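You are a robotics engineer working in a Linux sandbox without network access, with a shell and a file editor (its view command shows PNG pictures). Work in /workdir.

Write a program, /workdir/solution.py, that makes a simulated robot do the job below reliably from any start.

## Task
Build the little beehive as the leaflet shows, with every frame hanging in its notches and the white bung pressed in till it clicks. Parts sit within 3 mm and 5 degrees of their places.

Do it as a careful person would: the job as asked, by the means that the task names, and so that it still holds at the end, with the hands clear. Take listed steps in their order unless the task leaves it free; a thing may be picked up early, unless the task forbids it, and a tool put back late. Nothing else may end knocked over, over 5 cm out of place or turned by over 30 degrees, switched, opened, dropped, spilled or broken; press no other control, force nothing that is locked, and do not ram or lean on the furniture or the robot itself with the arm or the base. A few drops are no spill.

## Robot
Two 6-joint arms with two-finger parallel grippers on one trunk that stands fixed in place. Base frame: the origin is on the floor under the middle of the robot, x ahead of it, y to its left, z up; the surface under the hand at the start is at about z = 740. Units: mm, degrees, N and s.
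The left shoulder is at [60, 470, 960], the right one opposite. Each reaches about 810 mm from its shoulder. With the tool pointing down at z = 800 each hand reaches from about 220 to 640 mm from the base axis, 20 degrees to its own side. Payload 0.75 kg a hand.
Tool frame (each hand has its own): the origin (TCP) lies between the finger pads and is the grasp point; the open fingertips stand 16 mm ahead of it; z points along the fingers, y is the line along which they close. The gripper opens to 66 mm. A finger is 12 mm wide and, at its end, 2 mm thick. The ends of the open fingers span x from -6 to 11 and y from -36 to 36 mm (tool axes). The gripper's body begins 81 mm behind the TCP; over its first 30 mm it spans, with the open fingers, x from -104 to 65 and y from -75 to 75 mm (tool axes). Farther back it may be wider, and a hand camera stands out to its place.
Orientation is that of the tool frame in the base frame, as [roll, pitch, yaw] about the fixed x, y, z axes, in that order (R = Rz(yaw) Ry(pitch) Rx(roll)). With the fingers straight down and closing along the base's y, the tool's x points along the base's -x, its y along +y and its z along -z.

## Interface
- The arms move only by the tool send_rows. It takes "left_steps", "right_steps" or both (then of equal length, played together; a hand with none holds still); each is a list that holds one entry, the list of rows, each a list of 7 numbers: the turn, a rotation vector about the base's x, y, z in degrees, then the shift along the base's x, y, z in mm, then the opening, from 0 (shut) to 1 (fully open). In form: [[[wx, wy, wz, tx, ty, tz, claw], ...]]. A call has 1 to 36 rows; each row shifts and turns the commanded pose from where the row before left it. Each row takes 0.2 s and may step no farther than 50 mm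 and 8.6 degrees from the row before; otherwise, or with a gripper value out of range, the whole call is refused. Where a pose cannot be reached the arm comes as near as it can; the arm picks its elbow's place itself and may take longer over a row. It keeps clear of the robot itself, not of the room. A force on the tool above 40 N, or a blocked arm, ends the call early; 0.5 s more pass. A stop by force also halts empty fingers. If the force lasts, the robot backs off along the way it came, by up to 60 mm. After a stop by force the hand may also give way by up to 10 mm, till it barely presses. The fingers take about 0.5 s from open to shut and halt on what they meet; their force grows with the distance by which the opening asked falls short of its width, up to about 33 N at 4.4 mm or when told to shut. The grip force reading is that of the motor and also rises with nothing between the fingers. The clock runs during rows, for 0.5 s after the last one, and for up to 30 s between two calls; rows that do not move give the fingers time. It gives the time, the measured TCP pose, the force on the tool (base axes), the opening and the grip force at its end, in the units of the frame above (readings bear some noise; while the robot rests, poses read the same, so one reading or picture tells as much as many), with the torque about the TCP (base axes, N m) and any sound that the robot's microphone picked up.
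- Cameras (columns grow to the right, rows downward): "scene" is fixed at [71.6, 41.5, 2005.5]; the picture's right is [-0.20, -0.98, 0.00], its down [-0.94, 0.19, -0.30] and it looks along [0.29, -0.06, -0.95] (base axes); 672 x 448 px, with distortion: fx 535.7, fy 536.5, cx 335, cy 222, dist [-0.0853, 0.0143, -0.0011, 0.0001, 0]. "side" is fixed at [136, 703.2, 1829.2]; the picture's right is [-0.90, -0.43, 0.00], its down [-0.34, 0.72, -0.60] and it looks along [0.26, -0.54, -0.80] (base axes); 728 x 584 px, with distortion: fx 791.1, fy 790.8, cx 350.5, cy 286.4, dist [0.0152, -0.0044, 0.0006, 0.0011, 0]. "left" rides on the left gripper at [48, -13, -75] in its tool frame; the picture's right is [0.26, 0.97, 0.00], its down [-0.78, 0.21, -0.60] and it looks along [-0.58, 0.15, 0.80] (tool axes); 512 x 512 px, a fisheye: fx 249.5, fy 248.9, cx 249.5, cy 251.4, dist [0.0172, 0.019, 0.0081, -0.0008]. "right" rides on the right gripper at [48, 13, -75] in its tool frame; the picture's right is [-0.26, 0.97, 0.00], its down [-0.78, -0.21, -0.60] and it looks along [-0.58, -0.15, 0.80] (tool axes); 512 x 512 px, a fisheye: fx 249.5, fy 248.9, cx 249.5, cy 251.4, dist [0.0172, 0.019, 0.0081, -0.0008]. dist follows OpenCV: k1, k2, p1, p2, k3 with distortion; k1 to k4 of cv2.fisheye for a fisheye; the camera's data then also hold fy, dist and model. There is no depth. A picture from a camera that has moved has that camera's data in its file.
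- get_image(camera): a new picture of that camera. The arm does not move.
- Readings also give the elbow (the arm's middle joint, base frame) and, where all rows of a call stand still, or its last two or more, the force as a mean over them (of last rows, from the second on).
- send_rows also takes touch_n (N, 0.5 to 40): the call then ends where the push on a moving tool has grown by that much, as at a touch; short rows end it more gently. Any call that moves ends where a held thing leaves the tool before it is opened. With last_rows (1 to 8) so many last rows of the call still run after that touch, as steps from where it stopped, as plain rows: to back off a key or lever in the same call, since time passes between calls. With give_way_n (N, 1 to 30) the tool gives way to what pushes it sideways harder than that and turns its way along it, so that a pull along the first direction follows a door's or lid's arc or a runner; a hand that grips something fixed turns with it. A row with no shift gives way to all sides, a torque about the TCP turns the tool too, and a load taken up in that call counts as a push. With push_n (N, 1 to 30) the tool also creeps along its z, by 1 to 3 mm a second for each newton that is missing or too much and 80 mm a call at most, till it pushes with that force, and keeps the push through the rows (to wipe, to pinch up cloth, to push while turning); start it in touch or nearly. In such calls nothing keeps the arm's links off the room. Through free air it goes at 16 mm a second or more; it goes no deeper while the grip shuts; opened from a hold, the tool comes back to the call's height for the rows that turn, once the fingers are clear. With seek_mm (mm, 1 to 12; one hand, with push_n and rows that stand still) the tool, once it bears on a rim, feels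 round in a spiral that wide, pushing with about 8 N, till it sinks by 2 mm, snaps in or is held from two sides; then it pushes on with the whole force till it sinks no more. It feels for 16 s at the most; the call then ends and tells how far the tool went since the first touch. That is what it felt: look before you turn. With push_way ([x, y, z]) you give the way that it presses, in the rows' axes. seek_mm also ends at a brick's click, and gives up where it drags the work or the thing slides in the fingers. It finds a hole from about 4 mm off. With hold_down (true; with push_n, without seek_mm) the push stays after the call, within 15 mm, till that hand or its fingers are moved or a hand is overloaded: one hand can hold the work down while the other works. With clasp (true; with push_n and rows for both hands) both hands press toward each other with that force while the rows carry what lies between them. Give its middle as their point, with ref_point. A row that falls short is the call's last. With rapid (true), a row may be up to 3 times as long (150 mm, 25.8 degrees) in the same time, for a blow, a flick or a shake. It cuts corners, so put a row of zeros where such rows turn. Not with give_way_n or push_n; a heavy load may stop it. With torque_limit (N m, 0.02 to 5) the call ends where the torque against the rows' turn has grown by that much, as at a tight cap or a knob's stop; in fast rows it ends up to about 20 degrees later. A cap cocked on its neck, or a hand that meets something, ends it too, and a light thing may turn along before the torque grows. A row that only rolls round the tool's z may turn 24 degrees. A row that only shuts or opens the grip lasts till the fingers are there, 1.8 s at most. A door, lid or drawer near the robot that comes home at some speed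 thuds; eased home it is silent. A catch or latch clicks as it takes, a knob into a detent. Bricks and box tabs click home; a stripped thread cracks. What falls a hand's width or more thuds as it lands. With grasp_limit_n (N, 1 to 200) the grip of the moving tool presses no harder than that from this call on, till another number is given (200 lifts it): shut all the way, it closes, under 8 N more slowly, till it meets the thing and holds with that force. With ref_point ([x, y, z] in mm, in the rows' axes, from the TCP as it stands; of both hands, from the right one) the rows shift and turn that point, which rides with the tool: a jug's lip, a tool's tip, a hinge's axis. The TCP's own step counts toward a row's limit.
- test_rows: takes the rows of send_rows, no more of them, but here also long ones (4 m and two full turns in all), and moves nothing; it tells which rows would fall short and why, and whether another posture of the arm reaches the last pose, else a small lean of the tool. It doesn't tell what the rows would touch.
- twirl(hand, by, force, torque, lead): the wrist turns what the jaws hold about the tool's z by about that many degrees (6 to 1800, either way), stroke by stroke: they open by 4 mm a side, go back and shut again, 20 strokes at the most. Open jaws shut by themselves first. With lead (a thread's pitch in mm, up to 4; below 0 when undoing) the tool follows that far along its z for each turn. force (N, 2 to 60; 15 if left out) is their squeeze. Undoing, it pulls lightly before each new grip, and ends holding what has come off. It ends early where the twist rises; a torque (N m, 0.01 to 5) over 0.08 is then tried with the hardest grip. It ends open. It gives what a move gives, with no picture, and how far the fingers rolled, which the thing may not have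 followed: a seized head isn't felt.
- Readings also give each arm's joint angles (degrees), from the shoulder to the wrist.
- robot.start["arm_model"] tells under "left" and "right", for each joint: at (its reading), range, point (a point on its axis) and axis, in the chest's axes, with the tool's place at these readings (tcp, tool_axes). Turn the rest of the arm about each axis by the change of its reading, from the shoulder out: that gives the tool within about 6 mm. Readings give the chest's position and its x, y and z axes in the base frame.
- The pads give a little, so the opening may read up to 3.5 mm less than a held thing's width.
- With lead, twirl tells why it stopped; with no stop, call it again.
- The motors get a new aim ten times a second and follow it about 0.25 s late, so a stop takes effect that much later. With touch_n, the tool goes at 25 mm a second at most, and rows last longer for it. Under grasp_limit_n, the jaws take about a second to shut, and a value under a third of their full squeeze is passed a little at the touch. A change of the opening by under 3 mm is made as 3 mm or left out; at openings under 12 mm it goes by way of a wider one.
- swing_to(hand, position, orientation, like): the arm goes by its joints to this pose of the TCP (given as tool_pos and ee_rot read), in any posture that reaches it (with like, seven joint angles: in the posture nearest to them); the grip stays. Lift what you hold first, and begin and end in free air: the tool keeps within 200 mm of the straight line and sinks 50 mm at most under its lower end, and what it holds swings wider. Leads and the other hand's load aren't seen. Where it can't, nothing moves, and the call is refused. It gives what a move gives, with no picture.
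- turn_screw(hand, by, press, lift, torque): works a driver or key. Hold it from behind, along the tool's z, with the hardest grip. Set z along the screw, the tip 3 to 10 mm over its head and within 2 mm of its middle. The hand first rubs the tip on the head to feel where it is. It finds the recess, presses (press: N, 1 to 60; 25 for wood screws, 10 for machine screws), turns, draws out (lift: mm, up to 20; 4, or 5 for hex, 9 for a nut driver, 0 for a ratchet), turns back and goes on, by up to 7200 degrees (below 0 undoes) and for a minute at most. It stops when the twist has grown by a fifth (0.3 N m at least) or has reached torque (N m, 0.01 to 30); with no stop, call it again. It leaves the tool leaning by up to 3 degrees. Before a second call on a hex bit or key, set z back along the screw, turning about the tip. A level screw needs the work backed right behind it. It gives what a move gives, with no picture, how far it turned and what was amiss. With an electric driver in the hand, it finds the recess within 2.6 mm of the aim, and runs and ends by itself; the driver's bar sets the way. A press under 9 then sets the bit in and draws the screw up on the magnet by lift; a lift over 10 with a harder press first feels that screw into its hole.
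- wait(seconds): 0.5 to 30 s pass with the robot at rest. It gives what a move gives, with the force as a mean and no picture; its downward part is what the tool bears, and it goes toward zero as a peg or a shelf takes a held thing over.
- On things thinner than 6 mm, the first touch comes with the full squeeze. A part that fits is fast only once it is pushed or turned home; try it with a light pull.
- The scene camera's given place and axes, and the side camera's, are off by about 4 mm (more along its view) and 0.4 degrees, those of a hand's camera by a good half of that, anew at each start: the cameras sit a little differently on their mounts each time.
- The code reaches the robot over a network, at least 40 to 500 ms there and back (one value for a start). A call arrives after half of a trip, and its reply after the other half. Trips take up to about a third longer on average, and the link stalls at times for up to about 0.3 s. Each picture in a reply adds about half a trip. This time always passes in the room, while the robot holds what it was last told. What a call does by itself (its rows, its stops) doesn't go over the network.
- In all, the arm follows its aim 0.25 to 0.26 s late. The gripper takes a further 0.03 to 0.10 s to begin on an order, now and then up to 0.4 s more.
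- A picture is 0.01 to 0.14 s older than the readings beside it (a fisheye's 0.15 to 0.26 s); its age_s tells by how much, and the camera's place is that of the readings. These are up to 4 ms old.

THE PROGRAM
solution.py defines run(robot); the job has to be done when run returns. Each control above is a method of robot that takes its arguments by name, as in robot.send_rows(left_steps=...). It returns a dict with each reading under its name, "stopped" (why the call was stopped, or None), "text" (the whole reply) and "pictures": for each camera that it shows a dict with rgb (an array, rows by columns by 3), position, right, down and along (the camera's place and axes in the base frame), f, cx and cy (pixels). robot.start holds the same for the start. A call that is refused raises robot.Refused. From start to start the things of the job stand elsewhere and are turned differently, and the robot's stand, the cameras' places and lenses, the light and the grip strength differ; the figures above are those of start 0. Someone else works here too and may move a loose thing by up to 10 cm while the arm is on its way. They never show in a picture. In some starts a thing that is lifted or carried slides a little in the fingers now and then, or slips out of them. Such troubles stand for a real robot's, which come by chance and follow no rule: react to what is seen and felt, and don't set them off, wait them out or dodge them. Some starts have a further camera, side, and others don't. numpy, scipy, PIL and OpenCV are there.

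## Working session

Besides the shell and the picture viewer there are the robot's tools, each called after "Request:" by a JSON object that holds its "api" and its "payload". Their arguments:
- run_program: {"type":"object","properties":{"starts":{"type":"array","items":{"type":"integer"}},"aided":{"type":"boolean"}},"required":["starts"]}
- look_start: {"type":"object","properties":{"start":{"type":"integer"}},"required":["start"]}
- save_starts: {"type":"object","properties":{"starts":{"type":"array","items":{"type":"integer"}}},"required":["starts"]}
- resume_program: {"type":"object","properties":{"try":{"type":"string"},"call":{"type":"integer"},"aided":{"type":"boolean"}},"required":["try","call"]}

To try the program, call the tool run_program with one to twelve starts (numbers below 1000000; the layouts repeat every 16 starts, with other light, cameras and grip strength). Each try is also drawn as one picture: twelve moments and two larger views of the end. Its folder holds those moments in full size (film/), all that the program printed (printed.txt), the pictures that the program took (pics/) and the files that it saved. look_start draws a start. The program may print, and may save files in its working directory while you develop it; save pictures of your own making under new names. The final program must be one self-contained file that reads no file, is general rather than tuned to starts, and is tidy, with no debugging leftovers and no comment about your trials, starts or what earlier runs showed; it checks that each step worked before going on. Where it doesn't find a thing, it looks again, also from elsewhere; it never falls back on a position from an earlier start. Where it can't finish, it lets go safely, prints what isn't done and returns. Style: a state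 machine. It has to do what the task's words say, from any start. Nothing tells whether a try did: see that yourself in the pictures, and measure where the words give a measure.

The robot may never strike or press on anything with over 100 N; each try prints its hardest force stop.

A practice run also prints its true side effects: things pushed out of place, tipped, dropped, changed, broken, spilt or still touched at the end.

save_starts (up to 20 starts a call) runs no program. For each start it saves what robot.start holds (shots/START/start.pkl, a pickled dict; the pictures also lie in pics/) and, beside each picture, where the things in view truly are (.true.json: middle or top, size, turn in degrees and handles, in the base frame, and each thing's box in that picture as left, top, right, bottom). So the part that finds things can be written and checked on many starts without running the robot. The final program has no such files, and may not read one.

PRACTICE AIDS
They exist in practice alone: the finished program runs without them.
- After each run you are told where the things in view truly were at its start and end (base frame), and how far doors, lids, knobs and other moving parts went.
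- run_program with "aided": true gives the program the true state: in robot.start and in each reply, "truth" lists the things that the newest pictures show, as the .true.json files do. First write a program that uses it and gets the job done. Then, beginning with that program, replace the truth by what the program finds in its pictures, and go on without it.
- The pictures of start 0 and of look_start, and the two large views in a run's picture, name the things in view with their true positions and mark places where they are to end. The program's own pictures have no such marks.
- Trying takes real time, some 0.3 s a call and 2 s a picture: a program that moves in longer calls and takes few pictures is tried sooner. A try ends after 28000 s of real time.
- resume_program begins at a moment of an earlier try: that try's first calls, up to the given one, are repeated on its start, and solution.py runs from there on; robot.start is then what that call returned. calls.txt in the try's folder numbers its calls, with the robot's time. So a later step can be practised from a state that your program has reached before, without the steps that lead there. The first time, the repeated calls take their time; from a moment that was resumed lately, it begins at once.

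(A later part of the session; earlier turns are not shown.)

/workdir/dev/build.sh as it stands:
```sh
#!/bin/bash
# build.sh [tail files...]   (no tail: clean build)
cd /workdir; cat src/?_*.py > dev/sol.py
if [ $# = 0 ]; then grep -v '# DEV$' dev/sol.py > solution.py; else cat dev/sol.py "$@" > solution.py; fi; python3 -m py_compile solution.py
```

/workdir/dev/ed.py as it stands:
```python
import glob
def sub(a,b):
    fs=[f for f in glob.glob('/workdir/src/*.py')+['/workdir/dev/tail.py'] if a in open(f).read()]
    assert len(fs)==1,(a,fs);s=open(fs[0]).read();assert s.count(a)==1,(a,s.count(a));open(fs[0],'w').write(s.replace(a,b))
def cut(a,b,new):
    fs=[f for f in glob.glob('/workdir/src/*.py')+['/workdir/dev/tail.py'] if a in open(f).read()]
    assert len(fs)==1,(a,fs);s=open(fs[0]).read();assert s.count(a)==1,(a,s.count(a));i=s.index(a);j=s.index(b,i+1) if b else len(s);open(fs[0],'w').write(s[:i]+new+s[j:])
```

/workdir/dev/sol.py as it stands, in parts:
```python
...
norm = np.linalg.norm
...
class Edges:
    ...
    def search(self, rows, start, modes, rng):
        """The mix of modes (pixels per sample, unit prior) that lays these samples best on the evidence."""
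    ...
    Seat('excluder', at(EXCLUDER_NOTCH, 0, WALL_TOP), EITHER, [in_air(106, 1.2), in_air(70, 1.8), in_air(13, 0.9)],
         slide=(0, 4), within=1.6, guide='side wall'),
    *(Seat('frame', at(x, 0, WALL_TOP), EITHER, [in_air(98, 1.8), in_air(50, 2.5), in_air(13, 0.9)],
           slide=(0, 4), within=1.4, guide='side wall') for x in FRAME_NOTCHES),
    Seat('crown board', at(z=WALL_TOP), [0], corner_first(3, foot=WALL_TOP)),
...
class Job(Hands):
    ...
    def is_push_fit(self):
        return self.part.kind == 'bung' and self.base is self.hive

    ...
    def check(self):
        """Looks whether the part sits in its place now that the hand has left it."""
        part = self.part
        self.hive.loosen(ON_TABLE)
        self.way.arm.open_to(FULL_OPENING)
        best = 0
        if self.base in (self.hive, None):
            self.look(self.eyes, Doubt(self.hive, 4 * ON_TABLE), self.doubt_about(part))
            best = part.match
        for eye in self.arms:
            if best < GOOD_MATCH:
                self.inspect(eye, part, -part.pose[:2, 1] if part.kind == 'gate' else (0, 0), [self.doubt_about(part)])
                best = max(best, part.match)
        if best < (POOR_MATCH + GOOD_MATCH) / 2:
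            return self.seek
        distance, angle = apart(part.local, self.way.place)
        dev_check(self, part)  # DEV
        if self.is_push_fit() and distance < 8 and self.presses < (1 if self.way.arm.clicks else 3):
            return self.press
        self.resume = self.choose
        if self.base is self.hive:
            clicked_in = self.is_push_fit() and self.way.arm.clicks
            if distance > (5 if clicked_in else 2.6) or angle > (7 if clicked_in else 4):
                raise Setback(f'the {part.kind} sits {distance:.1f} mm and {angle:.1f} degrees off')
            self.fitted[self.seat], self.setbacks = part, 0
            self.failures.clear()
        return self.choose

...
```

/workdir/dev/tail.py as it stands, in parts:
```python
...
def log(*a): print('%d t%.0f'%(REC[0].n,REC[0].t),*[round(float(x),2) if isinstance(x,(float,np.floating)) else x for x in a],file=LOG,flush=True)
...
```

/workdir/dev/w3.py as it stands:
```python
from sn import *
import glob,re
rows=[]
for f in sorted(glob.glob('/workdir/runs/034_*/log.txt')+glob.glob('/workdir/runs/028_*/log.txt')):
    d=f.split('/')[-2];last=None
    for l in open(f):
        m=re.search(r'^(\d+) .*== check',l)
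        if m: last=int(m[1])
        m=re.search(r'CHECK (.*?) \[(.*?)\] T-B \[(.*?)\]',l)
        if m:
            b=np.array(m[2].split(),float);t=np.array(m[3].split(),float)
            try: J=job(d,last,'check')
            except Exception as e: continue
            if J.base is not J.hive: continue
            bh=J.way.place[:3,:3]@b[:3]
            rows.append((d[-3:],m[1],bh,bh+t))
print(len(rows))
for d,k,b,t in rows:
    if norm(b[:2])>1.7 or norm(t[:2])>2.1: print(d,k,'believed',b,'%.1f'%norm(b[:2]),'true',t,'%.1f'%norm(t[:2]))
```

```bash
cd /workdir/dev; export OMP_NUM_THREADS=1 OPENBLAS_NUM_THREADS=1; cat >> w3.py <<'E'
print()
for d,k,b,t in rows:
    if norm(b)>1.9: print(d,k,'believed',b,'%.1f'%norm(b),'true',t,'%.1f'%norm(t))
for k in sorted({r[1] for r in rows}):
    B=np.array([r[2] for r in rows if r[1]==k]);T=np.array([r[3] for r in rows if r[1]==k])
    np.set_printoptions(precision=2)
    print(k,len(B),'b',B.mean(0),B.std(0),'t',T.mean(0),T.std(0),'err',(T-B).std(0))
E
python3 w3.py | sed -n '18,$p'; grep -m3 -A12 '"wax frame"' ../shots/0/pics/*scene.true.json ../shots/0/*scene.true.json 2>/dev/null | head -30
```

```text
174 feeder believed [ 0.2 -0.0  2.3] 2.3 true [-0.8 -1.1  0.0] 1.4
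175 frame believed [ 1.9 -0.3  0.1] 1.9 true [ 2.0 -0.9 -0.5] 2.2
209 feeder believed [-0.1 -0.8  2.0] 2.2 true [-1.1 -0.1  0.0] 1.1
212 bung believed [0.8 1.5 0.9] 1.9 true [0.6 0.9 1.0] 1.5
213 frame believed [-1.9  0.6  0.0] 2.0 true [-2.2  1.0 -0.5] 2.5
214 feeder believed [ 0.7 -1.0  2.1] 2.4 true [0.2 0.7 0.0] 0.7
215 frame believed [0.9 1.7 0.2] 1.9 true [ 1.1  1.5 -0.5] 1.9
220 excluder believed [-0.7  2.3  0.0] 2.4 true [-0.7  3.2  0.0] 3.3
bung 44 b [-0.14  0.44  0.41] [0.52 0.46 0.33] t [-0.41  0.54  0.25] [0.73 0.91 0.43] err [0.54 0.73 0.24]
crown board 22 b [-0.01  0.24  0.34] [0.43 0.39 0.14] t [-0.28  0.38  0.00] [0.68 0.57 0.00] err [0.37 0.43 0.14]
end wall 22 b [-0.22 -0.01  0.54] [0.27 0.07 0.21] t [0.03 0.06 0.00] [0.42 0.93 0.00] err [0.39 0.90 0.21]
entrance wall 22 b [-0.10 -0.06  0.32] [0.30 0.17 0.27] t [ 0.08  0.01 -0.01] [0.61 0.63 0.03] err [0.51 0.62 0.27]
excluder 22 b [0.03 0.24 0.03] [0.70 0.69 0.22] t [-0.08  0.16  0.00] [0.87 1.03 0.00] err [0.48 0.71 0.22]
feeder 22 b [ 0.22 -0.00  0.76] [0.34 0.51 0.68] t [-0.12  0.24  0.00] [0.60 0.63 0.00] err [0.48 0.64 0.68]
frame 88 b [0.15 0.02 0.21] [0.89 0.56 0.29] t [ 0.18  0.01 -0.50] [0.93 0.89 0.00] err [0.50 0.73 0.29]
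gate 22 b [ 0.16 -0.17 -0.38] [0.42 0.38 0.34] t [ 0.52 -0.10  0.10] [0.46 0.91 0.10] err [0.46 0.76 0.30]
roof 22 b [-0.15 -0.06  0.95] [0.34 0.28 0.22] t [-0.32  0.31  0.00] [0.58 0.79 0.00] err [0.38 0.75 0.22]
side wall 46 b [ 0.06  0.08 -0.05] [0.44 0.37 0.23] t [0.02 0.01 0.00] [0.97 0.55 0.00] err [0.67 0.53 0.23]
../shots/0/pics/000_scene.true.json:{"time_s": 0.0, "things": [{"name": "hive floor", "centre": [544.0, -142.0, 809.0], "size": [278.0, 148.0, 138.0], "yaw": -170.0, "tilt": 0, "foot_top_z": [740.0, 878.0], "box": [323, 116, 428, 231]}, {"name": "notched side wall", "centre": [572.0, 195.0, 798.0], "size": [201.0, 10.0, 100.0], "yaw": -84.0, "tilt": 0, "foot_top_z": [748.0, 848.0], "box": [187, 170, 275, 209]}, {"name": "notched side wall", "centre": [624.0, 200.0, 798.0], "size": [201.0, 10.0, 100.0], "yaw": -84.0, "tilt": 0, "foot_top_z": [748.0, 848.0], "box": [182, 151, 270, 190]}, {"name": "end wall", "centre": [527.0, 123.0, 798.0], "size": [112.0, 10.0, 100.0], "yaw": -84.0, "tilt": 0, "foot_top_z": [748.0, 848.0], "box": [239, 187, 290, 217]}, {"name": "entrance wall", "centre": [510.0, 258.0, 798.0], "size": [112.0, 18.0, 100.0], "yaw": -84.0, "tilt": 0, "foot_top_z": [748.0, 848.0], "box": [181, 203, 237, 232]}, {"name": "wax frame", "centre": [383.0, 355.0, 808.0], "size": [18.0, 134.0, 85.0], "yaw": -84.0, "tilt": 0, "foot_top_z": [766.0, 851.0], "box": [160, 246, 185, 305]}, {"name": "wax frame", "centre": [387.0, 311.0, 808.0], "size": [18.0, 134.0, 85.0], "yaw": -84.0, "tilt": 0, "foot_top_z": [766.0, 851.0], "box": [179, 240, 204, 300]}, {"name": "wax frame", "centre": [391.0, 267.0, 808.0], "size": [18.0, 134.0, 85.0], "yaw": -84.0, "tilt": 0, "foot_top_z": [766.0, 851.0], "box": [197, 235, 221, 294]}, {"name": "wax frame", "centre": [396.0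, 224.0, 808.0], "size": [18.0, 134.0, 85.0], "yaw": -84.0, "tilt": 0, "foot_top_z": [766.0, 851.0], "box": [216, 230, 240, 288]}, {"name": "queen excluder", "centre": [400.0, 180.0, 802.0], "size": [8.0, 134.0, 98.0], "yaw": -84.0, "tilt": 0, "foot_top_z": [753.0, 851.0], "box": [237, 225, 259, 284]}, {"name": "candy feeder", "centre": [353.0, -162.0, 782.0], "size": [34.0, 108.0, 84.0], "yaw": -1.0, "tilt": 0, "foot_top_z": [740.0, 824.0], "box": [373, 243, 422, 265]}, {"name": "entrance gate", "centre": [317.0, 52.0, 770.0], "size": [40.0, 23.0, 52.0], "yaw": -80.0, "tilt": 3, "foot_top_z": [743.0, 796.0], "box": [301, 275, 318, 290]}, {"name": "crown board", "centre": [364.0, -383.0, 751.0], "size": [224.0, 134.0, 22.0], "yaw": -86.0, "tilt": 0, "foot_top_z": [740.0, 762.0], "box": [443, 199, 530, 269]}, {"name": "hive roof", "centre": [581.0, -421.0, 768.0], "size": [255.0, 165.0, 56.0], "yaw": 85.0, "tilt": 0, "foot_top_z": [740.0, 796.0], "box": [419, 112, 531, 187]}, {"name": "feed hole bung", "centre": [479.0, 6.0, 750.0], "size": [30.0, 30.0, 20.0], "yaw": -103.0, "tilt": 0, "foot_top_z": [740.0, 760.0], "box": [311, 212, 324, 225]}, {"name": "small parts block", "centre": [332.0, 27.0, 753.0], "size": [115.0, 60.0, 26.0], "yaw": -80.0, "tilt": 0, "foot_top_z": [740.0, 766.0], "box": [294, 257, 347, 298]}]}
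```

```bash
cd /workdir/dev; python3 - <<'E'
import glob,re,numpy as np
R=[]
for f in sorted(glob.glob('/workdir/runs/034_*/log.txt')+glob.glob('/workdir/runs/028_*/log.txt')):
    S=[]
    for l in open(f):
        m=re.search(r'== take (frame|excluder) (\w+).*tilt (\S+) lean \S+ slide (\S+)',l)
        if m: sl=m.groups();S=[]
        m=re.search(r'steer z(\S+) miss \[(.*?)\].*T-B \[(.*?)\]',l)
        if m: S.append((float(m[1]),np.array(m[2].split(),float)))
        m=re.search(r'CHECK (frame|excluder) \[(.*?)\] T-B \[(.*?)\]',l)
        if m and S:
            b=np.array(m[2].split(),float);low=[s for z,s in S if z<5];hi=[s for z,s in S if 10<z<15]
            R.append((float(sl[2]),float(sl[3]),len(low),hi[-1][1],low[0][1],low[-1][1],low[-1][3],b[1]))
R=np.array(R);np.set_printoptions(precision=2,suppress=True,linewidth=150)
print('tilt slide nlow y13 y0first y0last roll ycheck');print(R.mean(0),R.std(0));print(np.corrcoef(R.T)[-1])
A=np.c_[R[:,5],R[:,6],np.ones(len(R))];c=np.linalg.lstsq(A,R[:,7],rcond=None)[0];print(c,(R[:,7]-A@c).std())
print(R[abs(R[:,7])>1.05])
E
```

```text
tilt slide nlow y13 y0first y0last roll ycheck
[28.    0.29  1.21 -0.04  0.36  0.28  0.08  0.06] [11.1   1.04  0.56  0.36  0.56  0.48  0.22  0.6 ]
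[ 0.14 -0.08 -0.18  0.08  0.43  0.58  0.38  1.  ]
[ 0.65  0.72 -0.18] 0.4611210177820619
[[30.   0.   2.  -0.4  0.1  1.   0.5  1.1]
 [20.   0.   1.   0.5  1.2  1.2  0.1  1.2]
 [20.   0.   2.  -0.3  1.3  0.4  0.1  1.2]
 [40.   4.   1.   0.1  0.8  0.8  0.2  1.3]
 [30.   0.   1.   0.3  1.1  1.1  0.1  1.5]
 [30.   0.   2.  -0.1  0.4 -0.9  0.1 -1.4]
 [40.   4.   3.   0.4  0.3 -0.7 -0.7 -1.7]
 [50.   0.   1.  -0.2  1.1  1.1  0.1  2.3]
 [10.   0.   1.   0.2 -0.4 -0.4 -0.  -1.6]
 [10.   0.   3.  -0.8 -1.3 -0.9 -0.5 -1.1]
 [40.   0.   1.  -0.5  0.8  0.8  0.1  1.1]]
```

```bash
cd /workdir/dev; export OMP_NUM_THREADS=1 OPENBLAS_NUM_THREADS=1; python3 - <<'E'
from ed import *
sub("slide=(0, 4), within=1.6, guide='side wall'),","slide=(0, 4), within=1.3, guide='side wall'),")
sub("slide=(0, 4), within=1.4, guide='side wall') for","slide=(0, 4), within=1.3, guide='side wall') for")
sub("""            clicked_in = self.is_push_fit() and self.way.arm.clicks
            if distance > (5 if clicked_in else 2.6) or angle > (7 if clicked_in else 4):
""","""            clicked_in = self.is_push_fit() and self.way.arm.clicks
            could_be_truer = abs((part.local - self.way.place)[1, 3]) > 1.9 and self.setbacks < 2 and not clicked_in
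            if distance > (5 if clicked_in else 2.6) or angle > (7 if clicked_in else 4) or could_be_truer:
""")
E
./build.sh dev/tail.py; ./rs 034_start214/choose0464 2; sed -n '462,467p' ../runs/034_start214/calls.txt | cut -c1-150
```

```text
462 717.5 s send_rows
463 717.6 s get_image
464 717.7 s get_image
465 718.0 s get_image
466 723.8 s send_rows
467 723.8 s get_image
```

Request:
{"api": "resume_program", "payload": {"try": "034_start214", "call": 464, "aided": true}}

```text
start 214: the program ran to its end; ended at 835 s after 77 calls; force stops 0; side effects: none; picture: runs/037_start214/film.png
truly, at the start (base frame, mm): hive floor middle [529.0, -8.0, 809.0], turned -120.0 degrees; notched side wall middle [604.0, 336.0, 798.0], turned -87.0 degrees; notched side wall middle [656.0, 339.0, 798.0], turned -87.0 degrees; end wall middle [556.0, 265.0, 798.0], turned -87.0 degrees; entrance wall middle [544.0, 400.0, 798.0], turned -87.0 degrees; wax frame middle [407.0, 383.0, 808.0], turned -99.0 degrees; wax frame middle [400.0, 340.0, 808.0], turned -99.0 degrees; wax frame middle [393.0, 296.0, 808.0], turned -99.0 degrees; wax frame middle [387.0, 253.0, 808.0], turned -99.0 degrees; queen excluder middle [380.0, 209.0, 802.0], turned -99.0 degrees; candy feeder middle [333.0, -95.0, 782.0], turned 165.0 degrees; entrance gate middle [325.0, 122.0, 770.0], turned -87.0 degrees; crown board middle [374.0, -360.0, 751.0], turned -99.0 degrees; hive roof middle [586.0, -350.0, 768.0], turned -81.0 degrees; feed hole bung middle [325.0, 4.0, 750.0], turned 79.0 degrees; frame cradle middle [393.0, 296.0, 791.0], turned -99.0 degrees
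truly, at the end (base frame, mm): hive floor middle [473.0, 66.0, 809.0], turned -119.0 degrees; notched side wall middle [519.0, 19.0, 802.0], turned -119.0 degrees; notched side wall middle [409.0, 78.0, 802.0], turned -119.0 degrees; end wall middle [412.0, -46.0, 802.0], turned -29.0 degrees; entrance wall middle [517.0, 146.0, 802.0], turned 151.0 degrees; wax frame middle [407.0, 383.0, 808.0], turned -99.0 degrees; wax frame middle [485.0, 87.0, 809.0], turned -118.0 degrees; wax frame middle [468.0, 58.0, 809.0], turned -118.0 degrees; wax frame middle [452.0, 27.0, 809.0], turned -118.0 degrees; queen excluder middle [440.0, 6.0, 803.0], turned -118.0 degrees; candy feeder middle [426.0, -20.0, 794.0], turned 61.0 degrees; entrance gate middle [522.0, 158.0, 778.0], turned 151.0 degrees; crown board middle [374.0, -360.0, 751.0], turned -99.0 degrees; hive roof middle [586.0, -350.0, 768.0], turned -81.0 degrees; feed hole bung middle [325.0, 4.0, 750.0], turned 79.0 degrees; small parts block middle [337.0, 95.0, 753.0], turned -87.0 degrees
Not fitted: frame, crown board, bung, roof
```

```bash
cd /workdir/dev; grep -v look ../runs/037_start214/log.txt | cut -c1-170
```

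```text
464 t0 RESUMED 034_start214/choose0464
464 t0 == survey frame 
464 t0 == choose frame 
465 t0 plan 1 [ 465.3   67.1 -118.6] 
465 t0 == take frame left grip [-0.0 -9.4  6.1] tilt 10 lean 0 slide 0.0 cost 0.0
478 t745 == carry frame 
484 t762 == insert frame 
488 t766   steer z98 miss [ 0.3 -0.4 -1.1 -0.4 -0.0 -0.1] hand [0.2 0.6 0.1] Fz -1.0 T-B [-0.3  0.7 -0.4] tilt 0
491 t769   steer z50 miss [-0.0  0.4  0.8 -0.2  0.1  0.1] hand [0.0 0.6 0.1] Fz 0.4 T-B [-0.4  0.6 -0.3] tilt 0
496 t776   steer z13 miss [ 0.4 -0.5  0.2  0.0 -0.1  0.0] hand [-0.1  0.6  0.2] Fz 2.2 T-B [-0.4  0.4  0.3] tilt 0
499 t778   steer z-0 miss [-0.6 -0.0  0.4 -0.3 -0.1 -0.2] hand [-0.2  0.5  0.3] Fz 0.2 T-B [-0.8  0.6  0.1] tilt 0
499 t778 == release frame 
502 t784 == check frame 
505 t785 CHECK frame [ 0.2 -0.5  0.2 -0.2  0.0  0.5] T-B [-0.7  0.2 -0.7] tilt 0
505 t785 == choose frame 
506 t785 plan 1 [ 465.4   67.4 -118.6] 
506 t785 == take frame left grip [-0.0 -9.4  6.1] tilt 10 lean 0 slide 0.0 cost 0.0
518 t807 == carry frame 
523 t817 == insert frame 
526 t819   steer z98 miss [ 0.7  0.5 -2.1 -0.1  0.1 -0.4] hand [-0.7  1.0  0.1] Fz 0.8 T-B [-0.2  0.3 -0.4] tilt 0
529 t823   steer z50 miss [ 0.3  0.0  0.5  0.1  0.1 -0.1] hand [-0.7  0.9  0.1] Fz 1.8 T-B [0.2 0.6 0.0] tilt 0
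532 t826   steer z13 miss [ 0.2 -0.4  0.8 -0.2 -0.0 -0.0] hand [-0.8  0.8  0.2] Fz 1.4 T-B [-0.2 -0.1 -0.3] tilt 0
535 t828   steer z-0 miss [ 0.2  0.4 -0.0 -0.1 -0.1 -0.1] hand [-0.6  0.6  0.1] Fz 5.7 T-B [-0.7 -0.1 -0.5] tilt 0
535 t828 == release frame 
538 t833 == check frame 
541 t835 CHECK frame [0.5 0.5 0.0 0.1 0.0 0.3] T-B [-0.7 -0.2 -0.5] tilt 0
541 t835 == choose frame 
541 t835 END cpu 13.81
```

Request:
{"api": "run_program", "payload": {"starts": [224,225,226,227,228,229,230,231,232,233,234,235], "aided": true}}

```text
start 224: the program ran to its end; ended at 681 s after 348 calls; force stops 0; side effects: none; picture: runs/038_start224/film.png
truly, at the start (base frame, mm): hive floor middle [544.0, -142.0, 809.0], turned -170.0 degrees; notched side wall middle [572.0, 195.0, 798.0], turned -84.0 degrees; notched side wall middle [624.0, 200.0, 798.0], turned -84.0 degrees; end wall middle [527.0, 123.0, 798.0], turned -84.0 degrees; entrance wall middle [510.0, 258.0, 798.0], turned -84.0 degrees; wax frame middle [383.0, 355.0, 808.0], turned -84.0 degrees; wax frame middle [387.0, 311.0, 808.0], turned -84.0 degrees; wax frame middle [391.0, 267.0, 808.0], turned -84.0 degrees; wax frame middle [396.0, 224.0, 808.0], turned -84.0 degrees; queen excluder middle [400.0, 180.0, 802.0], turned -84.0 degrees; candy feeder middle [353.0, -162.0, 782.0], turned -1.0 degrees; entrance gate middle [317.0, 52.0, 770.0], turned -80.0 degrees; crown board middle [364.0, -383.0, 751.0], turned -86.0 degrees; hive roof middle [581.0, -421.0, 768.0], turned 85.0 degrees; feed hole bung middle [479.0, 6.0, 750.0], turned -103.0 degrees; frame cradle middle [391.0, 267.0, 791.0], turned -84.0 degrees
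truly, at the end (base frame, mm): hive floor middle [568.0, -130.0, 809.0], turned -50.0 degrees; notched side wall middle [614.0, -91.0, 860.0], turned -52.0 degrees; notched side wall middle [624.0, 201.0, 798.0], turned -84.0 degrees; end wall middle [527.0, 123.0, 798.0], turned -84.0 degrees; entrance wall middle [510.0, 258.0, 798.0], turned -84.0 degrees; wax frame middle [383.0, 355.0, 808.0], turned -84.0 degrees; wax frame middle [387.0, 311.0, 808.0], turned -84.0 degrees; wax frame middle [391.0, 267.0, 808.0], turned -84.0 degrees; wax frame middle [396.0, 224.0, 808.0], turned -84.0 degrees; queen excluder middle [400.0, 180.0, 802.0], turned -84.0 degrees; candy feeder middle [353.0, -162.0, 782.0], turned -1.0 degrees; entrance gate middle [317.0, 52.0, 770.0], turned -80.0 degrees; crown board middle [364.0, -383.0, 751.0], turned -86.0 degrees; hive roof middle [581.0, -421.0, 768.0], turned 85.0 degrees; feed hole bung middle [479.0, 6.0, 750.0], turned -103.0 degrees
Setback: the left arm is at the end of its reach
Setback: the left arm is at the end of its reach
Setback: the side wall has slid too far in the fingers
Setback: the side wall has slid too far in the fingers
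Setback: the side wall has slid too far in the fingers
Setback: the side wall has slid too far in the fingers
Setback: the side wall has slid too far in the fingers
Setback: the side wall has slid too far in the fingers
Setback: the side wall has slid too far in the fingers
Setback: the side wall has slid too far in the fingers
Setback: the side wall has slid too far in the fingers
Setback: the left hand finds no free way
Not fitted: side wall, side wall, end wall, entrance wall, gate, feeder, excluder, frame, frame, frame, frame, crown board, bung, roof

start 225: the program ran to its end; ended at 1291 s after 798 calls; force stops 0; side effects: none; picture: runs/038_start225/film.png
truly, at the start (base frame, mm): hive floor middle [559.0, -46.0, 809.0], turned -83.0 degrees; notched side wall middle [590.0, 296.0, 798.0], turned -103.0 degrees; notched side wall middle [641.0, 284.0, 798.0], turned -103.0 degrees; end wall middle [524.0, 242.0, 798.0], turned -103.0 degrees; entrance wall middle [551.0, 375.0, 798.0], turned -103.0 degrees; wax frame middle [395.0, 413.0, 808.0], turned -92.0 degrees; wax frame middle [393.0, 369.0, 808.0], turned -92.0 degrees; wax frame middle [392.0, 325.0, 808.0], turned -92.0 degrees; wax frame middle [390.0, 281.0, 808.0], turned -92.0 degrees; queen excluder middle [388.0, 237.0, 802.0], turned -92.0 degrees; candy feeder middle [327.0, -138.0, 782.0], turned -38.0 degrees; entrance gate middle [389.0, 110.0, 770.0], turned -90.0 degrees; crown board middle [446.0, -362.0, 751.0], turned -87.0 degrees; hive roof middle [664.0, -368.0, 768.0], turned 89.0 degrees; feed hole bung middle [358.0, -38.0, 750.0], turned 113.0 degrees; small parts block middle [399.0, 82.0, 753.0], turned -90.0 degrees
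truly, at the end (base frame, mm): hive floor middle [505.0, 17.0, 809.0], turned -104.0 degrees; notched side wall middle [560.0, -16.0, 802.0], turned -104.0 degrees; notched side wall middle [440.0, 14.0, 802.0], turned -104.0 degrees; end wall middle [474.0, -106.0, 802.0], turned -14.0 degrees; entrance wall middle [527.0, 105.0, 802.0], turned 166.0 degrees; wax frame middle [519.0, 75.0, 809.0], turned -104.0 degrees; wax frame middle [511.0, 41.0, 809.0], turned -105.0 degrees; wax frame middle [503.0, 8.0, 809.0], turned -104.0 degrees; wax frame middle [495.0, -25.0, 809.0], turned -104.0 degrees; queen excluder middle [488.0, -48.0, 803.0], turned -104.0 degrees; candy feeder middle [480.0, -77.0, 794.0], turned 75.0 degrees; entrance gate middle [530.0, 118.0, 778.0], turned 166.0 degrees; crown board middle [501.0, -2.0, 863.0], turned -104.0 degrees; hive roof middle [501.0, -2.0, 876.0], turned 75.0 degrees; feed hole bung middle [482.0, -75.0, 862.0], turned -135.0 degrees; frame cradle middle [391.0, 325.0, 791.0], turned -92.0 degrees
The hive is built.

start 226: the program ran to its end; ended at 1913 s after 1092 calls; force stops 0; side effects: none; picture: runs/038_start226/film.png
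truly, at the start (base frame, mm): hive floor middle [566.0, -108.0, 809.0], turned -90.0 degrees; notched side wall middle [549.0, 217.0, 798.0], turned -92.0 degrees; notched side wall middle [601.0, 215.0, 798.0], turned -92.0 degrees; end wall middle [495.0, 150.0, 798.0], turned -92.0 degrees; entrance wall middle [495.0, 286.0, 798.0], turned -92.0 degrees; wax frame middle [356.0, 319.0, 808.0], turned -86.0 degrees; wax frame middle [359.0, 275.0, 808.0], turned -86.0 degrees; wax frame middle [362.0, 231.0, 808.0], turned -86.0 degrees; wax frame middle [365.0, 187.0, 808.0], turned -86.0 degrees; queen excluder middle [368.0, 143.0, 802.0], turned -86.0 degrees; candy feeder middle [427.0, 5.0, 782.0], turned -14.0 degrees; entrance gate middle [315.0, -48.0, 770.0], turned -78.0 degrees; crown board middle [450.0, -450.0, 751.0], turned -67.0 degrees; hive roof middle [685.0, -490.0, 768.0], turned -92.0 degrees; feed hole bung middle [410.0, -192.0, 750.0], turned 35.0 degrees; small parts block middle [331.0, -73.0, 753.0], turned -78.0 degrees
truly, at the end (base frame, mm): hive floor middle [506.0, -29.0, 809.0], turned 17.0 degrees; notched side wall middle [507.0, 37.0, 802.0], turned 18.0 degrees; notched side wall middle [544.0, -82.0, 802.0], turned 18.0 degrees; end wall middle [627.0, 10.0, 802.0], turned -72.0 degrees; entrance wall middle [419.0, -55.0, 802.0], turned -73.0 degrees; wax frame middle [451.0, -45.0, 809.0], turned -163.0 degrees; wax frame middle [484.0, -35.0, 809.0], turned -163.0 degrees; wax frame middle [515.0, -25.0, 809.0], turned -163.0 degrees; wax frame middle [548.0, -14.0, 809.0], turned -163.0 degrees; queen excluder middle [570.0, -7.0, 803.0], turned -163.0 degrees; candy feeder middle [600.0, -2.0, 794.0], turned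 -163.0 degrees; entrance gate middle [406.0, -59.0, 778.0], turned -73.0 degrees; crown board middle [524.0, -22.0, 863.0], turned 18.0 degrees; hive roof middle [526.0, -23.0, 876.0], turned 17.0 degrees; feed hole bung middle [597.0, 1.0, 862.0], turned 97.0 degrees
Setback: the right arm is at the end of its reach
Setback: the right arm is at the end of its reach
Setback: the right arm is at the end of its reach
Setback: the right arm is at the end of its reach
The hive is built.

start 227: the program ran to its end; ended at 1436 s after 808 calls; force stops 0; side effects: none; picture: runs/038_start227/film.png
truly, at the start (base frame, mm): hive floor middle [489.0, -54.0, 809.0], turned -85.0 degrees; notched side wall middle [531.0, 281.0, 798.0], turned -90.0 degrees; notched side wall middle [583.0, 281.0, 798.0], turned -90.0 degrees; end wall middle [479.0, 213.0, 798.0], turned -90.0 degrees; entrance wall middle [475.0, 349.0, 798.0], turned -90.0 degrees; wax frame middle [331.0, 352.0, 808.0], turned -78.0 degrees; wax frame middle [341.0, 309.0, 808.0], turned -78.0 degrees; wax frame middle [350.0, 267.0, 808.0], turned -78.0 degrees; wax frame middle [360.0, 224.0, 808.0], turned -78.0 degrees; queen excluder middle [369.0, 181.0, 802.0], turned -78.0 degrees; candy feeder middle [325.0, -167.0, 782.0], turned 128.0 degrees; entrance gate middle [281.0, 57.0, 770.0], turned -68.0 degrees; crown board middle [312.0, -415.0, 751.0], turned -80.0 degrees; hive roof middle [512.0, -428.0, 768.0], turned 90.0 degrees; feed hole bung middle [298.0, -258.0, 750.0], turned -82.0 degrees; frame cradle middle [350.0, 267.0, 791.0], turned -78.0 degrees
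truly, at the end (base frame, mm): hive floor middle [446.0, 4.0, 809.0], turned -114.0 degrees; notched side wall middle [495.0, -38.0, 802.0], turned -114.0 degrees; notched side wall middle [381.0, 11.0, 802.0], turned -114.0 degrees; end wall middle [394.0, -112.0, 802.0], turned -24.0 degrees; entrance wall middle [482.0, 88.0, 802.0], turned 156.0 degrees; wax frame middle [469.0, 58.0, 809.0], turned -113.0 degrees; wax frame middle [455.0, 28.0, 809.0], turned -113.0 degrees; wax frame middle [442.0, -5.0, 809.0], turned -113.0 degrees; wax frame middle [428.0, -35.0, 809.0], turned -113.0 degrees; queen excluder middle [418.0, -58.0, 803.0], turned -113.0 degrees; candy feeder middle [407.0, -85.0, 794.0], turned -115.0 degrees; entrance gate middle [488.0, 99.0, 778.0], turned 156.0 degrees; crown board middle [438.0, -14.0, 863.0], turned -114.0 degrees; hive roof middle [439.0, -14.0, 876.0], turned 66.0 degrees
The hive is built.

start 228: the program ran to its end; ended at 1419 s after 805 calls; force stops 0; side effects: none; picture: runs/038_start228/film.png
truly, at the start (base frame, mm): hive floor middle [453.0, -60.0, 809.0], turned -96.0 degrees; notched side wall middle [544.0, 282.0, 798.0], turned -90.0 degrees; notched side wall middle [596.0, 282.0, 798.0], turned -90.0 degrees; end wall middle [492.0, 214.0, 798.0], turned -90.0 degrees; entrance wall middle [488.0, 350.0, 798.0], turned -90.0 degrees; wax frame middle [357.0, 411.0, 808.0], turned -81.0 degrees; wax frame middle [363.0, 368.0, 808.0], turned -81.0 degrees; wax frame middle [370.0, 325.0, 808.0], turned -81.0 degrees; wax frame middle [377.0, 281.0, 808.0], turned -81.0 degrees; queen excluder middle [384.0, 238.0, 802.0], turned -81.0 degrees; candy feeder middle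 [615.0, -144.0, 782.0], turned -19.0 degrees; entrance gate middle [291.0, 70.0, 770.0], turned -103.0 degrees; crown board middle [333.0, -414.0, 751.0], turned -99.0 degrees; hive roof middle [549.0, -406.0, 768.0], turned -95.0 degrees; feed hole bung middle [626.0, 51.0, 750.0], turned 5.0 degrees; small parts block middle [295.0, 41.0, 753.0], turned -103.0 degrees
truly, at the end (base frame, mm): hive floor middle [412.0, -38.0, 809.0], turned -117.0 degrees; notched side wall middle [457.0, -85.0, 802.0], turned -117.0 degrees; notched side wall middle [348.0, -27.0, 802.0], turned -117.0 degrees; end wall middle [353.0, -151.0, 802.0], turned -27.0 degrees; entrance wall middle [454.0, 43.0, 802.0], turned 153.0 degrees; wax frame middle [438.0, 14.0, 809.0], turned -117.0 degrees; wax frame middle [421.0, -16.0, 809.0], turned -118.0 degrees; wax frame middle [408.0, -47.0, 809.0], turned -118.0 degrees; wax frame middle [392.0, -77.0, 809.0], turned -118.0 degrees; queen excluder middle [380.0, -98.0, 803.0], turned -117.0 degrees; candy feeder middle [369.0, -125.0, 794.0], turned -117.0 degrees; entrance gate middle [459.0, 55.0, 778.0], turned 153.0 degrees; crown board middle [402.0, -57.0, 863.0], turned -117.0 degrees; hive roof middle [402.0, -56.0, 876.0], turned 62.0 degrees; feed hole bung middle [367.0, -124.0, 862.0], turned -17.0 degrees; frame cradle middle [370.0, 325.0, 791.0], turned -81.0 degrees
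Setback: the left arm is at the end of its reach
The hive is built.

start 229: the program ran to its end; ended at 1499 s after 834 calls; force stops 0; side effects: none; picture: runs/038_start229/film.png
truly, at the start (base frame, mm): hive floor middle [540.0, -48.0, 809.0], turned 2.0 degrees; notched side wall middle [552.0, 251.0, 798.0], turned -90.0 degrees; notched side wall middle [604.0, 251.0, 798.0], turned -90.0 degrees; end wall middle [500.0, 183.0, 798.0], turned -90.0 degrees; entrance wall middle [496.0, 319.0, 798.0], turned -90.0 degrees; wax frame middle [391.0, 329.0, 808.0], turned -96.0 degrees; wax frame middle [386.0, 285.0, 808.0], turned -96.0 degrees; wax frame middle [382.0, 241.0, 808.0], turned -96.0 degrees; wax frame middle [378.0, 197.0, 808.0], turned -96.0 degrees; queen excluder middle [373.0, 154.0, 802.0], turned -96.0 degrees; candy feeder middle [401.0, -232.0, 782.0], turned 138.0 degrees; entrance gate middle [328.0, 42.0, 770.0], turned -86.0 degrees; crown board middle [415.0, -439.0, 751.0], turned -76.0 degrees; hive roof middle [738.0, -470.0, 768.0], turned 27.0 degrees; feed hole bung middle [299.0, -183.0, 750.0], turned 26.0 degrees; frame cradle middle [382.0, 241.0, 791.0], turned -96.0 degrees
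truly, at the end (base frame, mm): hive floor middle [465.0, -35.0, 809.0], turned -113.0 degrees; notched side wall middle [515.0, -77.0, 802.0], turned -113.0 degrees; notched side wall middle [400.0, -28.0, 802.0], turned -114.0 degrees; end wall middle [415.0, -151.0, 802.0], turned -23.0 degrees; entrance wall middle [501.0, 49.0, 802.0], turned 157.0 degrees; wax frame middle [488.0, 19.0, 809.0], turned -113.0 degrees; wax frame middle [475.0, -12.0, 809.0], turned -113.0 degrees; wax frame middle [461.0, -43.0, 809.0], turned -113.0 degrees; wax frame middle [448.0, -75.0, 809.0], turned -113.0 degrees; queen excluder middle [438.0, -97.0, 803.0], turned -113.0 degrees; candy feeder middle [426.0, -125.0, 794.0], turned -114.0 degrees; entrance gate middle [507.0, 61.0, 778.0], turned 157.0 degrees; crown board middle [458.0, -53.0, 863.0], turned -113.0 degrees; hive roof middle [457.0, -53.0, 876.0], turned 67.0 degrees; feed hole bung middle [428.0, -123.0, 862.0], turned -14.0 degrees
The hive is built.

start 230: the program ran to its end; ended at 1660 s after 823 calls; force stops 0; side effects: none; picture: runs/038_start230/film.png
truly, at the start (base frame, mm): hive floor middle [529.0, -8.0, 809.0], turned -120.0 degrees; notched side wall middle [604.0, 336.0, 798.0], turned -87.0 degrees; notched side wall middle [656.0, 339.0, 798.0], turned -87.0 degrees; end wall middle [556.0, 265.0, 798.0], turned -87.0 degrees; entrance wall middle [544.0, 400.0, 798.0], turned -87.0 degrees; wax frame middle [407.0, 383.0, 808.0], turned -99.0 degrees; wax frame middle [400.0, 340.0, 808.0], turned -99.0 degrees; wax frame middle [393.0, 296.0, 808.0], turned -99.0 degrees; wax frame middle [387.0, 253.0, 808.0], turned -99.0 degrees; queen excluder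 middle [380.0, 209.0, 802.0], turned -99.0 degrees; candy feeder middle [333.0, -95.0, 782.0], turned 165.0 degrees; entrance gate middle [325.0, 122.0, 770.0], turned -87.0 degrees; crown board middle [374.0, -360.0, 751.0], turned -99.0 degrees; hive roof middle [586.0, -350.0, 768.0], turned -81.0 degrees; feed hole bung middle [325.0, 4.0, 750.0], turned 79.0 degrees; frame cradle middle [393.0, 296.0, 791.0], turned -99.0 degrees
truly, at the end (base frame, mm): hive floor middle [479.0, 62.0, 809.0], turned -118.0 degrees; notched side wall middle [525.0, 16.0, 802.0], turned -118.0 degrees; notched side wall middle [415.0, 72.0, 802.0], turned -118.0 degrees; end wall middle [421.0, -51.0, 802.0], turned -28.0 degrees; entrance wall middle [522.0, 143.0, 802.0], turned 152.0 degrees; wax frame middle [507.0, 112.0, 809.0], turned -117.0 degrees; wax frame middle [491.0, 82.0, 809.0], turned -117.0 degrees; wax frame middle [475.0, 52.0, 809.0], turned -117.0 degrees; wax frame middle [460.0, 22.0, 809.0], turned -116.0 degrees; queen excluder middle [447.0, 1.0, 803.0], turned -117.0 degrees; candy feeder middle [434.0, -25.0, 794.0], turned 62.0 degrees; entrance gate middle [528.0, 154.0, 778.0], turned 152.0 degrees; crown board middle [471.0, 44.0, 863.0], turned -118.0 degrees; hive roof middle [470.0, 45.0, 876.0], turned -118.0 degrees; feed hole bung middle [436.0, -23.0, 862.0], turned 127.0 degrees; frame cradle middle [393.0, 296.0, 791.0], turned -99.0 degrees
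The hive is built.

start 231: the program ran to its end; ended at 1679 s after 1036 calls; force stops 0; side effects: none; picture: runs/038_start231/film.png
truly, at the start (base frame, mm): hive floor middle [595.0, -111.0, 809.0], turned -165.0 degrees; notched side wall middle [643.0, 214.0, 798.0], turned -89.0 degrees; notched side wall middle [695.0, 215.0, 798.0], turned -89.0 degrees; end wall middle [592.0, 145.0, 798.0], turned -89.0 degrees; entrance wall middle [585.0, 281.0, 798.0], turned -89.0 degrees; wax frame middle [414.0, 383.0, 808.0], turned -75.0 degrees; wax frame middle [425.0, 341.0, 808.0], turned -75.0 degrees; wax frame middle [437.0, 298.0, 808.0], turned -75.0 degrees; wax frame middle [448.0, 256.0, 808.0], turned -75.0 degrees; queen excluder middle [460.0, 213.0, 802.0], turned -75.0 degrees; candy feeder middle [390.0, -108.0, 782.0], turned -5.0 degrees; entrance gate middle [460.0, 116.0, 770.0], turned -80.0 degrees; crown board middle [434.0, -351.0, 751.0], turned -88.0 degrees; hive roof middle [651.0, -475.0, 768.0], turned 99.0 degrees; feed hole bung middle [584.0, 36.0, 750.0], turned 173.0 degrees; small parts block middle [475.0, 91.0, 753.0], turned -80.0 degrees
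truly, at the end (base frame, mm): hive floor middle [458.0, -60.0, 809.0], turned -2.0 degrees; notched side wall middle [481.0, 2.0, 802.0], turned -2.0 degrees; notched side wall middle [476.0, -123.0, 802.0], turned -2.0 degrees; end wall middle [585.0, -65.0, 802.0], turned -93.0 degrees; entrance wall middle [368.0, -55.0, 802.0], turned -92.0 degrees; wax frame middle [401.0, -58.0, 809.0], turned 178.0 degrees; wax frame middle [435.0, -58.0, 809.0], turned 177.0 degrees; wax frame middle [469.0, -59.0, 809.0], turned 178.0 degrees; wax frame middle [503.0, -60.0, 809.0], turned 178.0 degrees; queen excluder middle [528.0, -64.0, 803.0], turned 177.0 degrees; candy feeder middle [555.0, -64.0, 794.0], turned 178.0 degrees; entrance gate middle [354.0, -55.0, 778.0], turned -92.0 degrees; crown board middle [478.0, -61.0, 863.0], turned -2.0 degrees; hive roof middle [478.0, -60.0, 876.0], turned -3.0 degrees; feed hole bung middle [554.0, -64.0, 862.0], turned 167.0 degrees; frame cradle middle [437.0, 298.0, 791.0], turned -75.0 degrees
The hive is built.

start 232: the program ran to its end; ended at 1607 s after 937 calls; force stops 0; side effects: none; picture: runs/038_start232/film.png
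truly, at the start (base frame, mm): hive floor middle [538.0, -3.0, 809.0], turned -90.0 degrees; notched side wall middle [570.0, 350.0, 798.0], turned -82.0 degrees; notched side wall middle [621.0, 357.0, 798.0], turned -82.0 degrees; end wall middle [527.0, 276.0, 798.0], turned -82.0 degrees; entrance wall middle [505.0, 410.0, 798.0], turned -82.0 degrees; wax frame middle [388.0, 371.0, 808.0], turned -96.0 degrees; wax frame middle [383.0, 327.0, 808.0], turned -96.0 degrees; wax frame middle [378.0, 284.0, 808.0], turned -96.0 degrees; wax frame middle [374.0, 240.0, 808.0], turned -96.0 degrees; queen excluder middle [369.0, 196.0, 802.0], turned -96.0 degrees; candy feeder middle [374.0, -111.0, 782.0], turned 173.0 degrees; entrance gate middle [386.0, 56.0, 770.0], turned -105.0 degrees; crown board middle [363.0, -338.0, 751.0], turned 88.0 degrees; hive roof middle [574.0, -363.0, 768.0], turned -72.0 degrees; feed hole bung middle [658.0, 115.0, 750.0], turned -129.0 degrees; small parts block middle [389.0, 27.0, 753.0], turned -105.0 degrees
truly, at the end (base frame, mm): hive floor middle [509.0, 6.0, 809.0], turned -102.0 degrees; notched side wall middle [566.0, -26.0, 802.0], turned -102.0 degrees; notched side wall middle [445.0, 0.0, 802.0], turned -102.0 degrees; end wall middle [482.0, -117.0, 802.0], turned -12.0 degrees; entrance wall middle [528.0, 96.0, 802.0], turned 168.0 degrees; wax frame middle [523.0, 62.0, 809.0], turned -102.0 degrees; wax frame middle [515.0, 30.0, 809.0], turned -102.0 degrees; wax frame middle [507.0, -3.0, 809.0], turned -102.0 degrees; wax frame middle [501.0, -36.0, 809.0], turned -102.0 degrees; queen excluder middle [494.0, -60.0, 803.0], turned -102.0 degrees; candy feeder middle [490.0, -89.0, 794.0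], turned -103.0 degrees; entrance gate middle [531.0, 109.0, 778.0], turned 168.0 degrees; crown board middle [506.0, -14.0, 863.0], turned -102.0 degrees; hive roof middle [505.0, -13.0, 876.0], turned -103.0 degrees; feed hole bung middle [490.0, -88.0, 862.0], turned -143.0 degrees; frame cradle middle [378.0, 284.0, 791.0], turned -96.0 degrees
Setback: the feeder sits 4.3 mm and 0.8 degrees off
The hive is built.

start 233: the program ran to its end; ended at 1472 s after 857 calls; force stops 0; side effects: none; picture: runs/038_start233/film.png
truly, at the start (base frame, mm): hive floor middle [537.0, -11.0, 809.0], turned -123.0 degrees; notched side wall middle [575.0, 317.0, 798.0], turned -77.0 degrees; notched side wall middle [625.0, 329.0, 798.0], turned -77.0 degrees; end wall middle [540.0, 239.0, 798.0], turned -77.0 degrees; entrance wall middle [505.0, 371.0, 798.0], turned -77.0 degrees; wax frame middle [353.0, 382.0, 808.0], turned -89.0 degrees; wax frame middle [354.0, 338.0, 808.0], turned -89.0 degrees; wax frame middle [354.0, 294.0, 808.0], turned -89.0 degrees; wax frame middle [354.0, 250.0, 808.0], turned -89.0 degrees; queen excluder middle [355.0, 206.0, 802.0], turned -89.0 degrees; candy feeder middle [354.0, -105.0, 782.0], turned -14.0 degrees; entrance gate middle [330.0, 99.0, 770.0], turned -91.0 degrees; crown board middle [398.0, -336.0, 751.0], turned -96.0 degrees; hive roof middle [605.0, -332.0, 768.0], turned -86.0 degrees; feed hole bung middle [293.0, -152.0, 750.0], turned -6.0 degrees; frame cradle middle [354.0, 294.0, 791.0], turned -89.0 degrees
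truly, at the end (base frame, mm): hive floor middle [487.0, 29.0, 809.0], turned -101.0 degrees; notched side wall middle [544.0, -2.0, 802.0], turned -101.0 degrees; notched side wall middle [423.0, 22.0, 802.0], turned -101.0 degrees; end wall middle [462.0, -95.0, 802.0], turned -11.0 degrees; entrance wall middle [505.0, 118.0, 802.0], turned 169.0 degrees; wax frame middle [499.0, 87.0, 809.0], turned -101.0 degrees; wax frame middle [492.0, 52.0, 809.0], turned -101.0 degrees; wax frame middle [486.0, 20.0, 809.0], turned -102.0 degrees; wax frame middle [479.0, -13.0, 809.0], turned -101.0 degrees; queen excluder middle [475.0, -37.0, 803.0], turned -101.0 degrees; candy feeder middle [468.0, -66.0, 794.0], turned 79.0 degrees; entrance gate middle [508.0, 131.0, 778.0], turned 169.0 degrees; crown board middle [484.0, 10.0, 863.0], turned -101.0 degrees; hive roof middle [484.0, 9.0, 876.0], turned -102.0 degrees; feed hole bung middle [469.0, -65.0, 862.0], turned 111.0 degrees; frame cradle middle [354.0, 294.0, 791.0], turned -89.0 degrees
The hive is built.

start 234: the program ran to its end; ended at 1281 s after 743 calls; force stops 0; side effects: none; picture: runs/038_start234/film.png
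truly, at the start (base frame, mm): hive floor middle [565.0, 0.0, 809.0], turned -112.0 degrees; notched side wall middle [597.0, 335.0, 798.0], turned -78.0 degrees; notched side wall middle [648.0, 346.0, 798.0], turned -78.0 degrees; end wall middle [560.0, 258.0, 798.0], turned -78.0 degrees; entrance wall middle [528.0, 390.0, 798.0], turned -78.0 degrees; wax frame middle [360.0, 446.0, 808.0], turned -78.0 degrees; wax frame middle [369.0, 403.0, 808.0], turned -78.0 degrees; wax frame middle [379.0, 360.0, 808.0], turned -78.0 degrees; wax frame middle [388.0, 317.0, 808.0], turned -78.0 degrees; queen excluder middle [397.0, 274.0, 802.0], turned -78.0 degrees; candy feeder middle [363.0, -122.0, 782.0], turned 69.0 degrees; entrance gate middle [363.0, 114.0, 770.0], turned -105.0 degrees; crown board middle [401.0, -416.0, 751.0], turned 87.0 degrees; hive roof middle [586.0, -324.0, 768.0], turned -89.0 degrees; feed hole bung middle [400.0, -198.0, 750.0], turned -97.0 degrees; small parts block middle [366.0, 85.0, 753.0], turned -105.0 degrees
truly, at the end (base frame, mm): hive floor middle [476.0, 58.0, 809.0], turned -105.0 degrees; notched side wall middle [532.0, 24.0, 802.0], turned -105.0 degrees; notched side wall middle [412.0, 55.0, 802.0], turned -105.0 degrees; end wall middle [444.0, -65.0, 802.0], turned -15.0 degrees; entrance wall middle [499.0, 146.0, 802.0], turned 165.0 degrees; wax frame middle [490.0, 116.0, 809.0], turned -105.0 degrees; wax frame middle [483.0, 82.0, 809.0], turned -105.0 degrees; wax frame middle [473.0, 50.0, 809.0], turned -105.0 degrees; wax frame middle [466.0, 17.0, 809.0], turned -105.0 degrees; queen excluder middle [459.0, -7.0, 803.0], turned -105.0 degrees; candy feeder middle [451.0, -37.0, 794.0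], turned 75.0 degrees; entrance gate middle [502.0, 159.0, 778.0], turned 165.0 degrees; crown board middle [472.0, 39.0, 863.0], turned -105.0 degrees; hive roof middle [472.0, 39.0, 876.0], turned -105.0 degrees; feed hole bung middle [453.0, -34.0, 862.0], turned -12.0 degrees; frame cradle middle [379.0, 360.0, 791.0], turned -78.0 degrees
The hive is built.

start 235: the program ran to its end; ended at 1643 s after 817 calls; force stops 0; side effects: none; picture: runs/038_start235/film.png
truly, at the start (base frame, mm): hive floor middle [539.0, -76.0, 809.0], turned -88.0 degrees; notched side wall middle [559.0, 254.0, 798.0], turned -84.0 degrees; notched side wall middle [611.0, 259.0, 798.0], turned -84.0 degrees; end wall middle [515.0, 180.0, 798.0], turned -84.0 degrees; entrance wall middle [496.0, 315.0, 798.0], turned -84.0 degrees; wax frame middle [373.0, 365.0, 808.0], turned -92.0 degrees; wax frame middle [372.0, 321.0, 808.0], turned -92.0 degrees; wax frame middle [370.0, 277.0, 808.0], turned -92.0 degrees; wax frame middle [369.0, 233.0, 808.0], turned -92.0 degrees; queen excluder middle [368.0, 189.0, 802.0], turned -92.0 degrees; candy feeder middle [355.0, -133.0, 782.0], turned 13.0 degrees; entrance gate middle [378.0, 35.0, 770.0], turned -92.0 degrees; crown board middle [369.0, -429.0, 751.0], turned -82.0 degrees; hive roof middle [570.0, -453.0, 768.0], turned 81.0 degrees; feed hole bung middle [344.0, -275.0, 750.0], turned 102.0 degrees; small parts block middle [388.0, 8.0, 753.0], turned -92.0 degrees
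truly, at the end (base frame, mm): hive floor middle [412.0, -136.0, 809.0], turned 14.0 degrees; notched side wall middle [417.0, -71.0, 802.0], turned 14.0 degrees; notched side wall middle [447.0, -191.0, 802.0], turned 14.0 degrees; end wall middle [535.0, -106.0, 802.0], turned -76.0 degrees; entrance wall middle [324.0, -159.0, 802.0], turned -76.0 degrees; wax frame middle [356.0, -149.0, 809.0], turned -166.0 degrees; candy feeder middle [507.0, -113.0, 794.0], turned 14.0 degrees; entrance gate middle [311.0, -162.0, 778.0], turned -76.0 degrees; crown board middle [432.0, -131.0, 863.0], turned 14.0 degrees; hive roof middle [431.0, -132.0, 876.0], turned 14.0 degrees; feed hole bung middle [506.0, -113.0, 862.0], turned -27.0 degrees
The hive is built.
```

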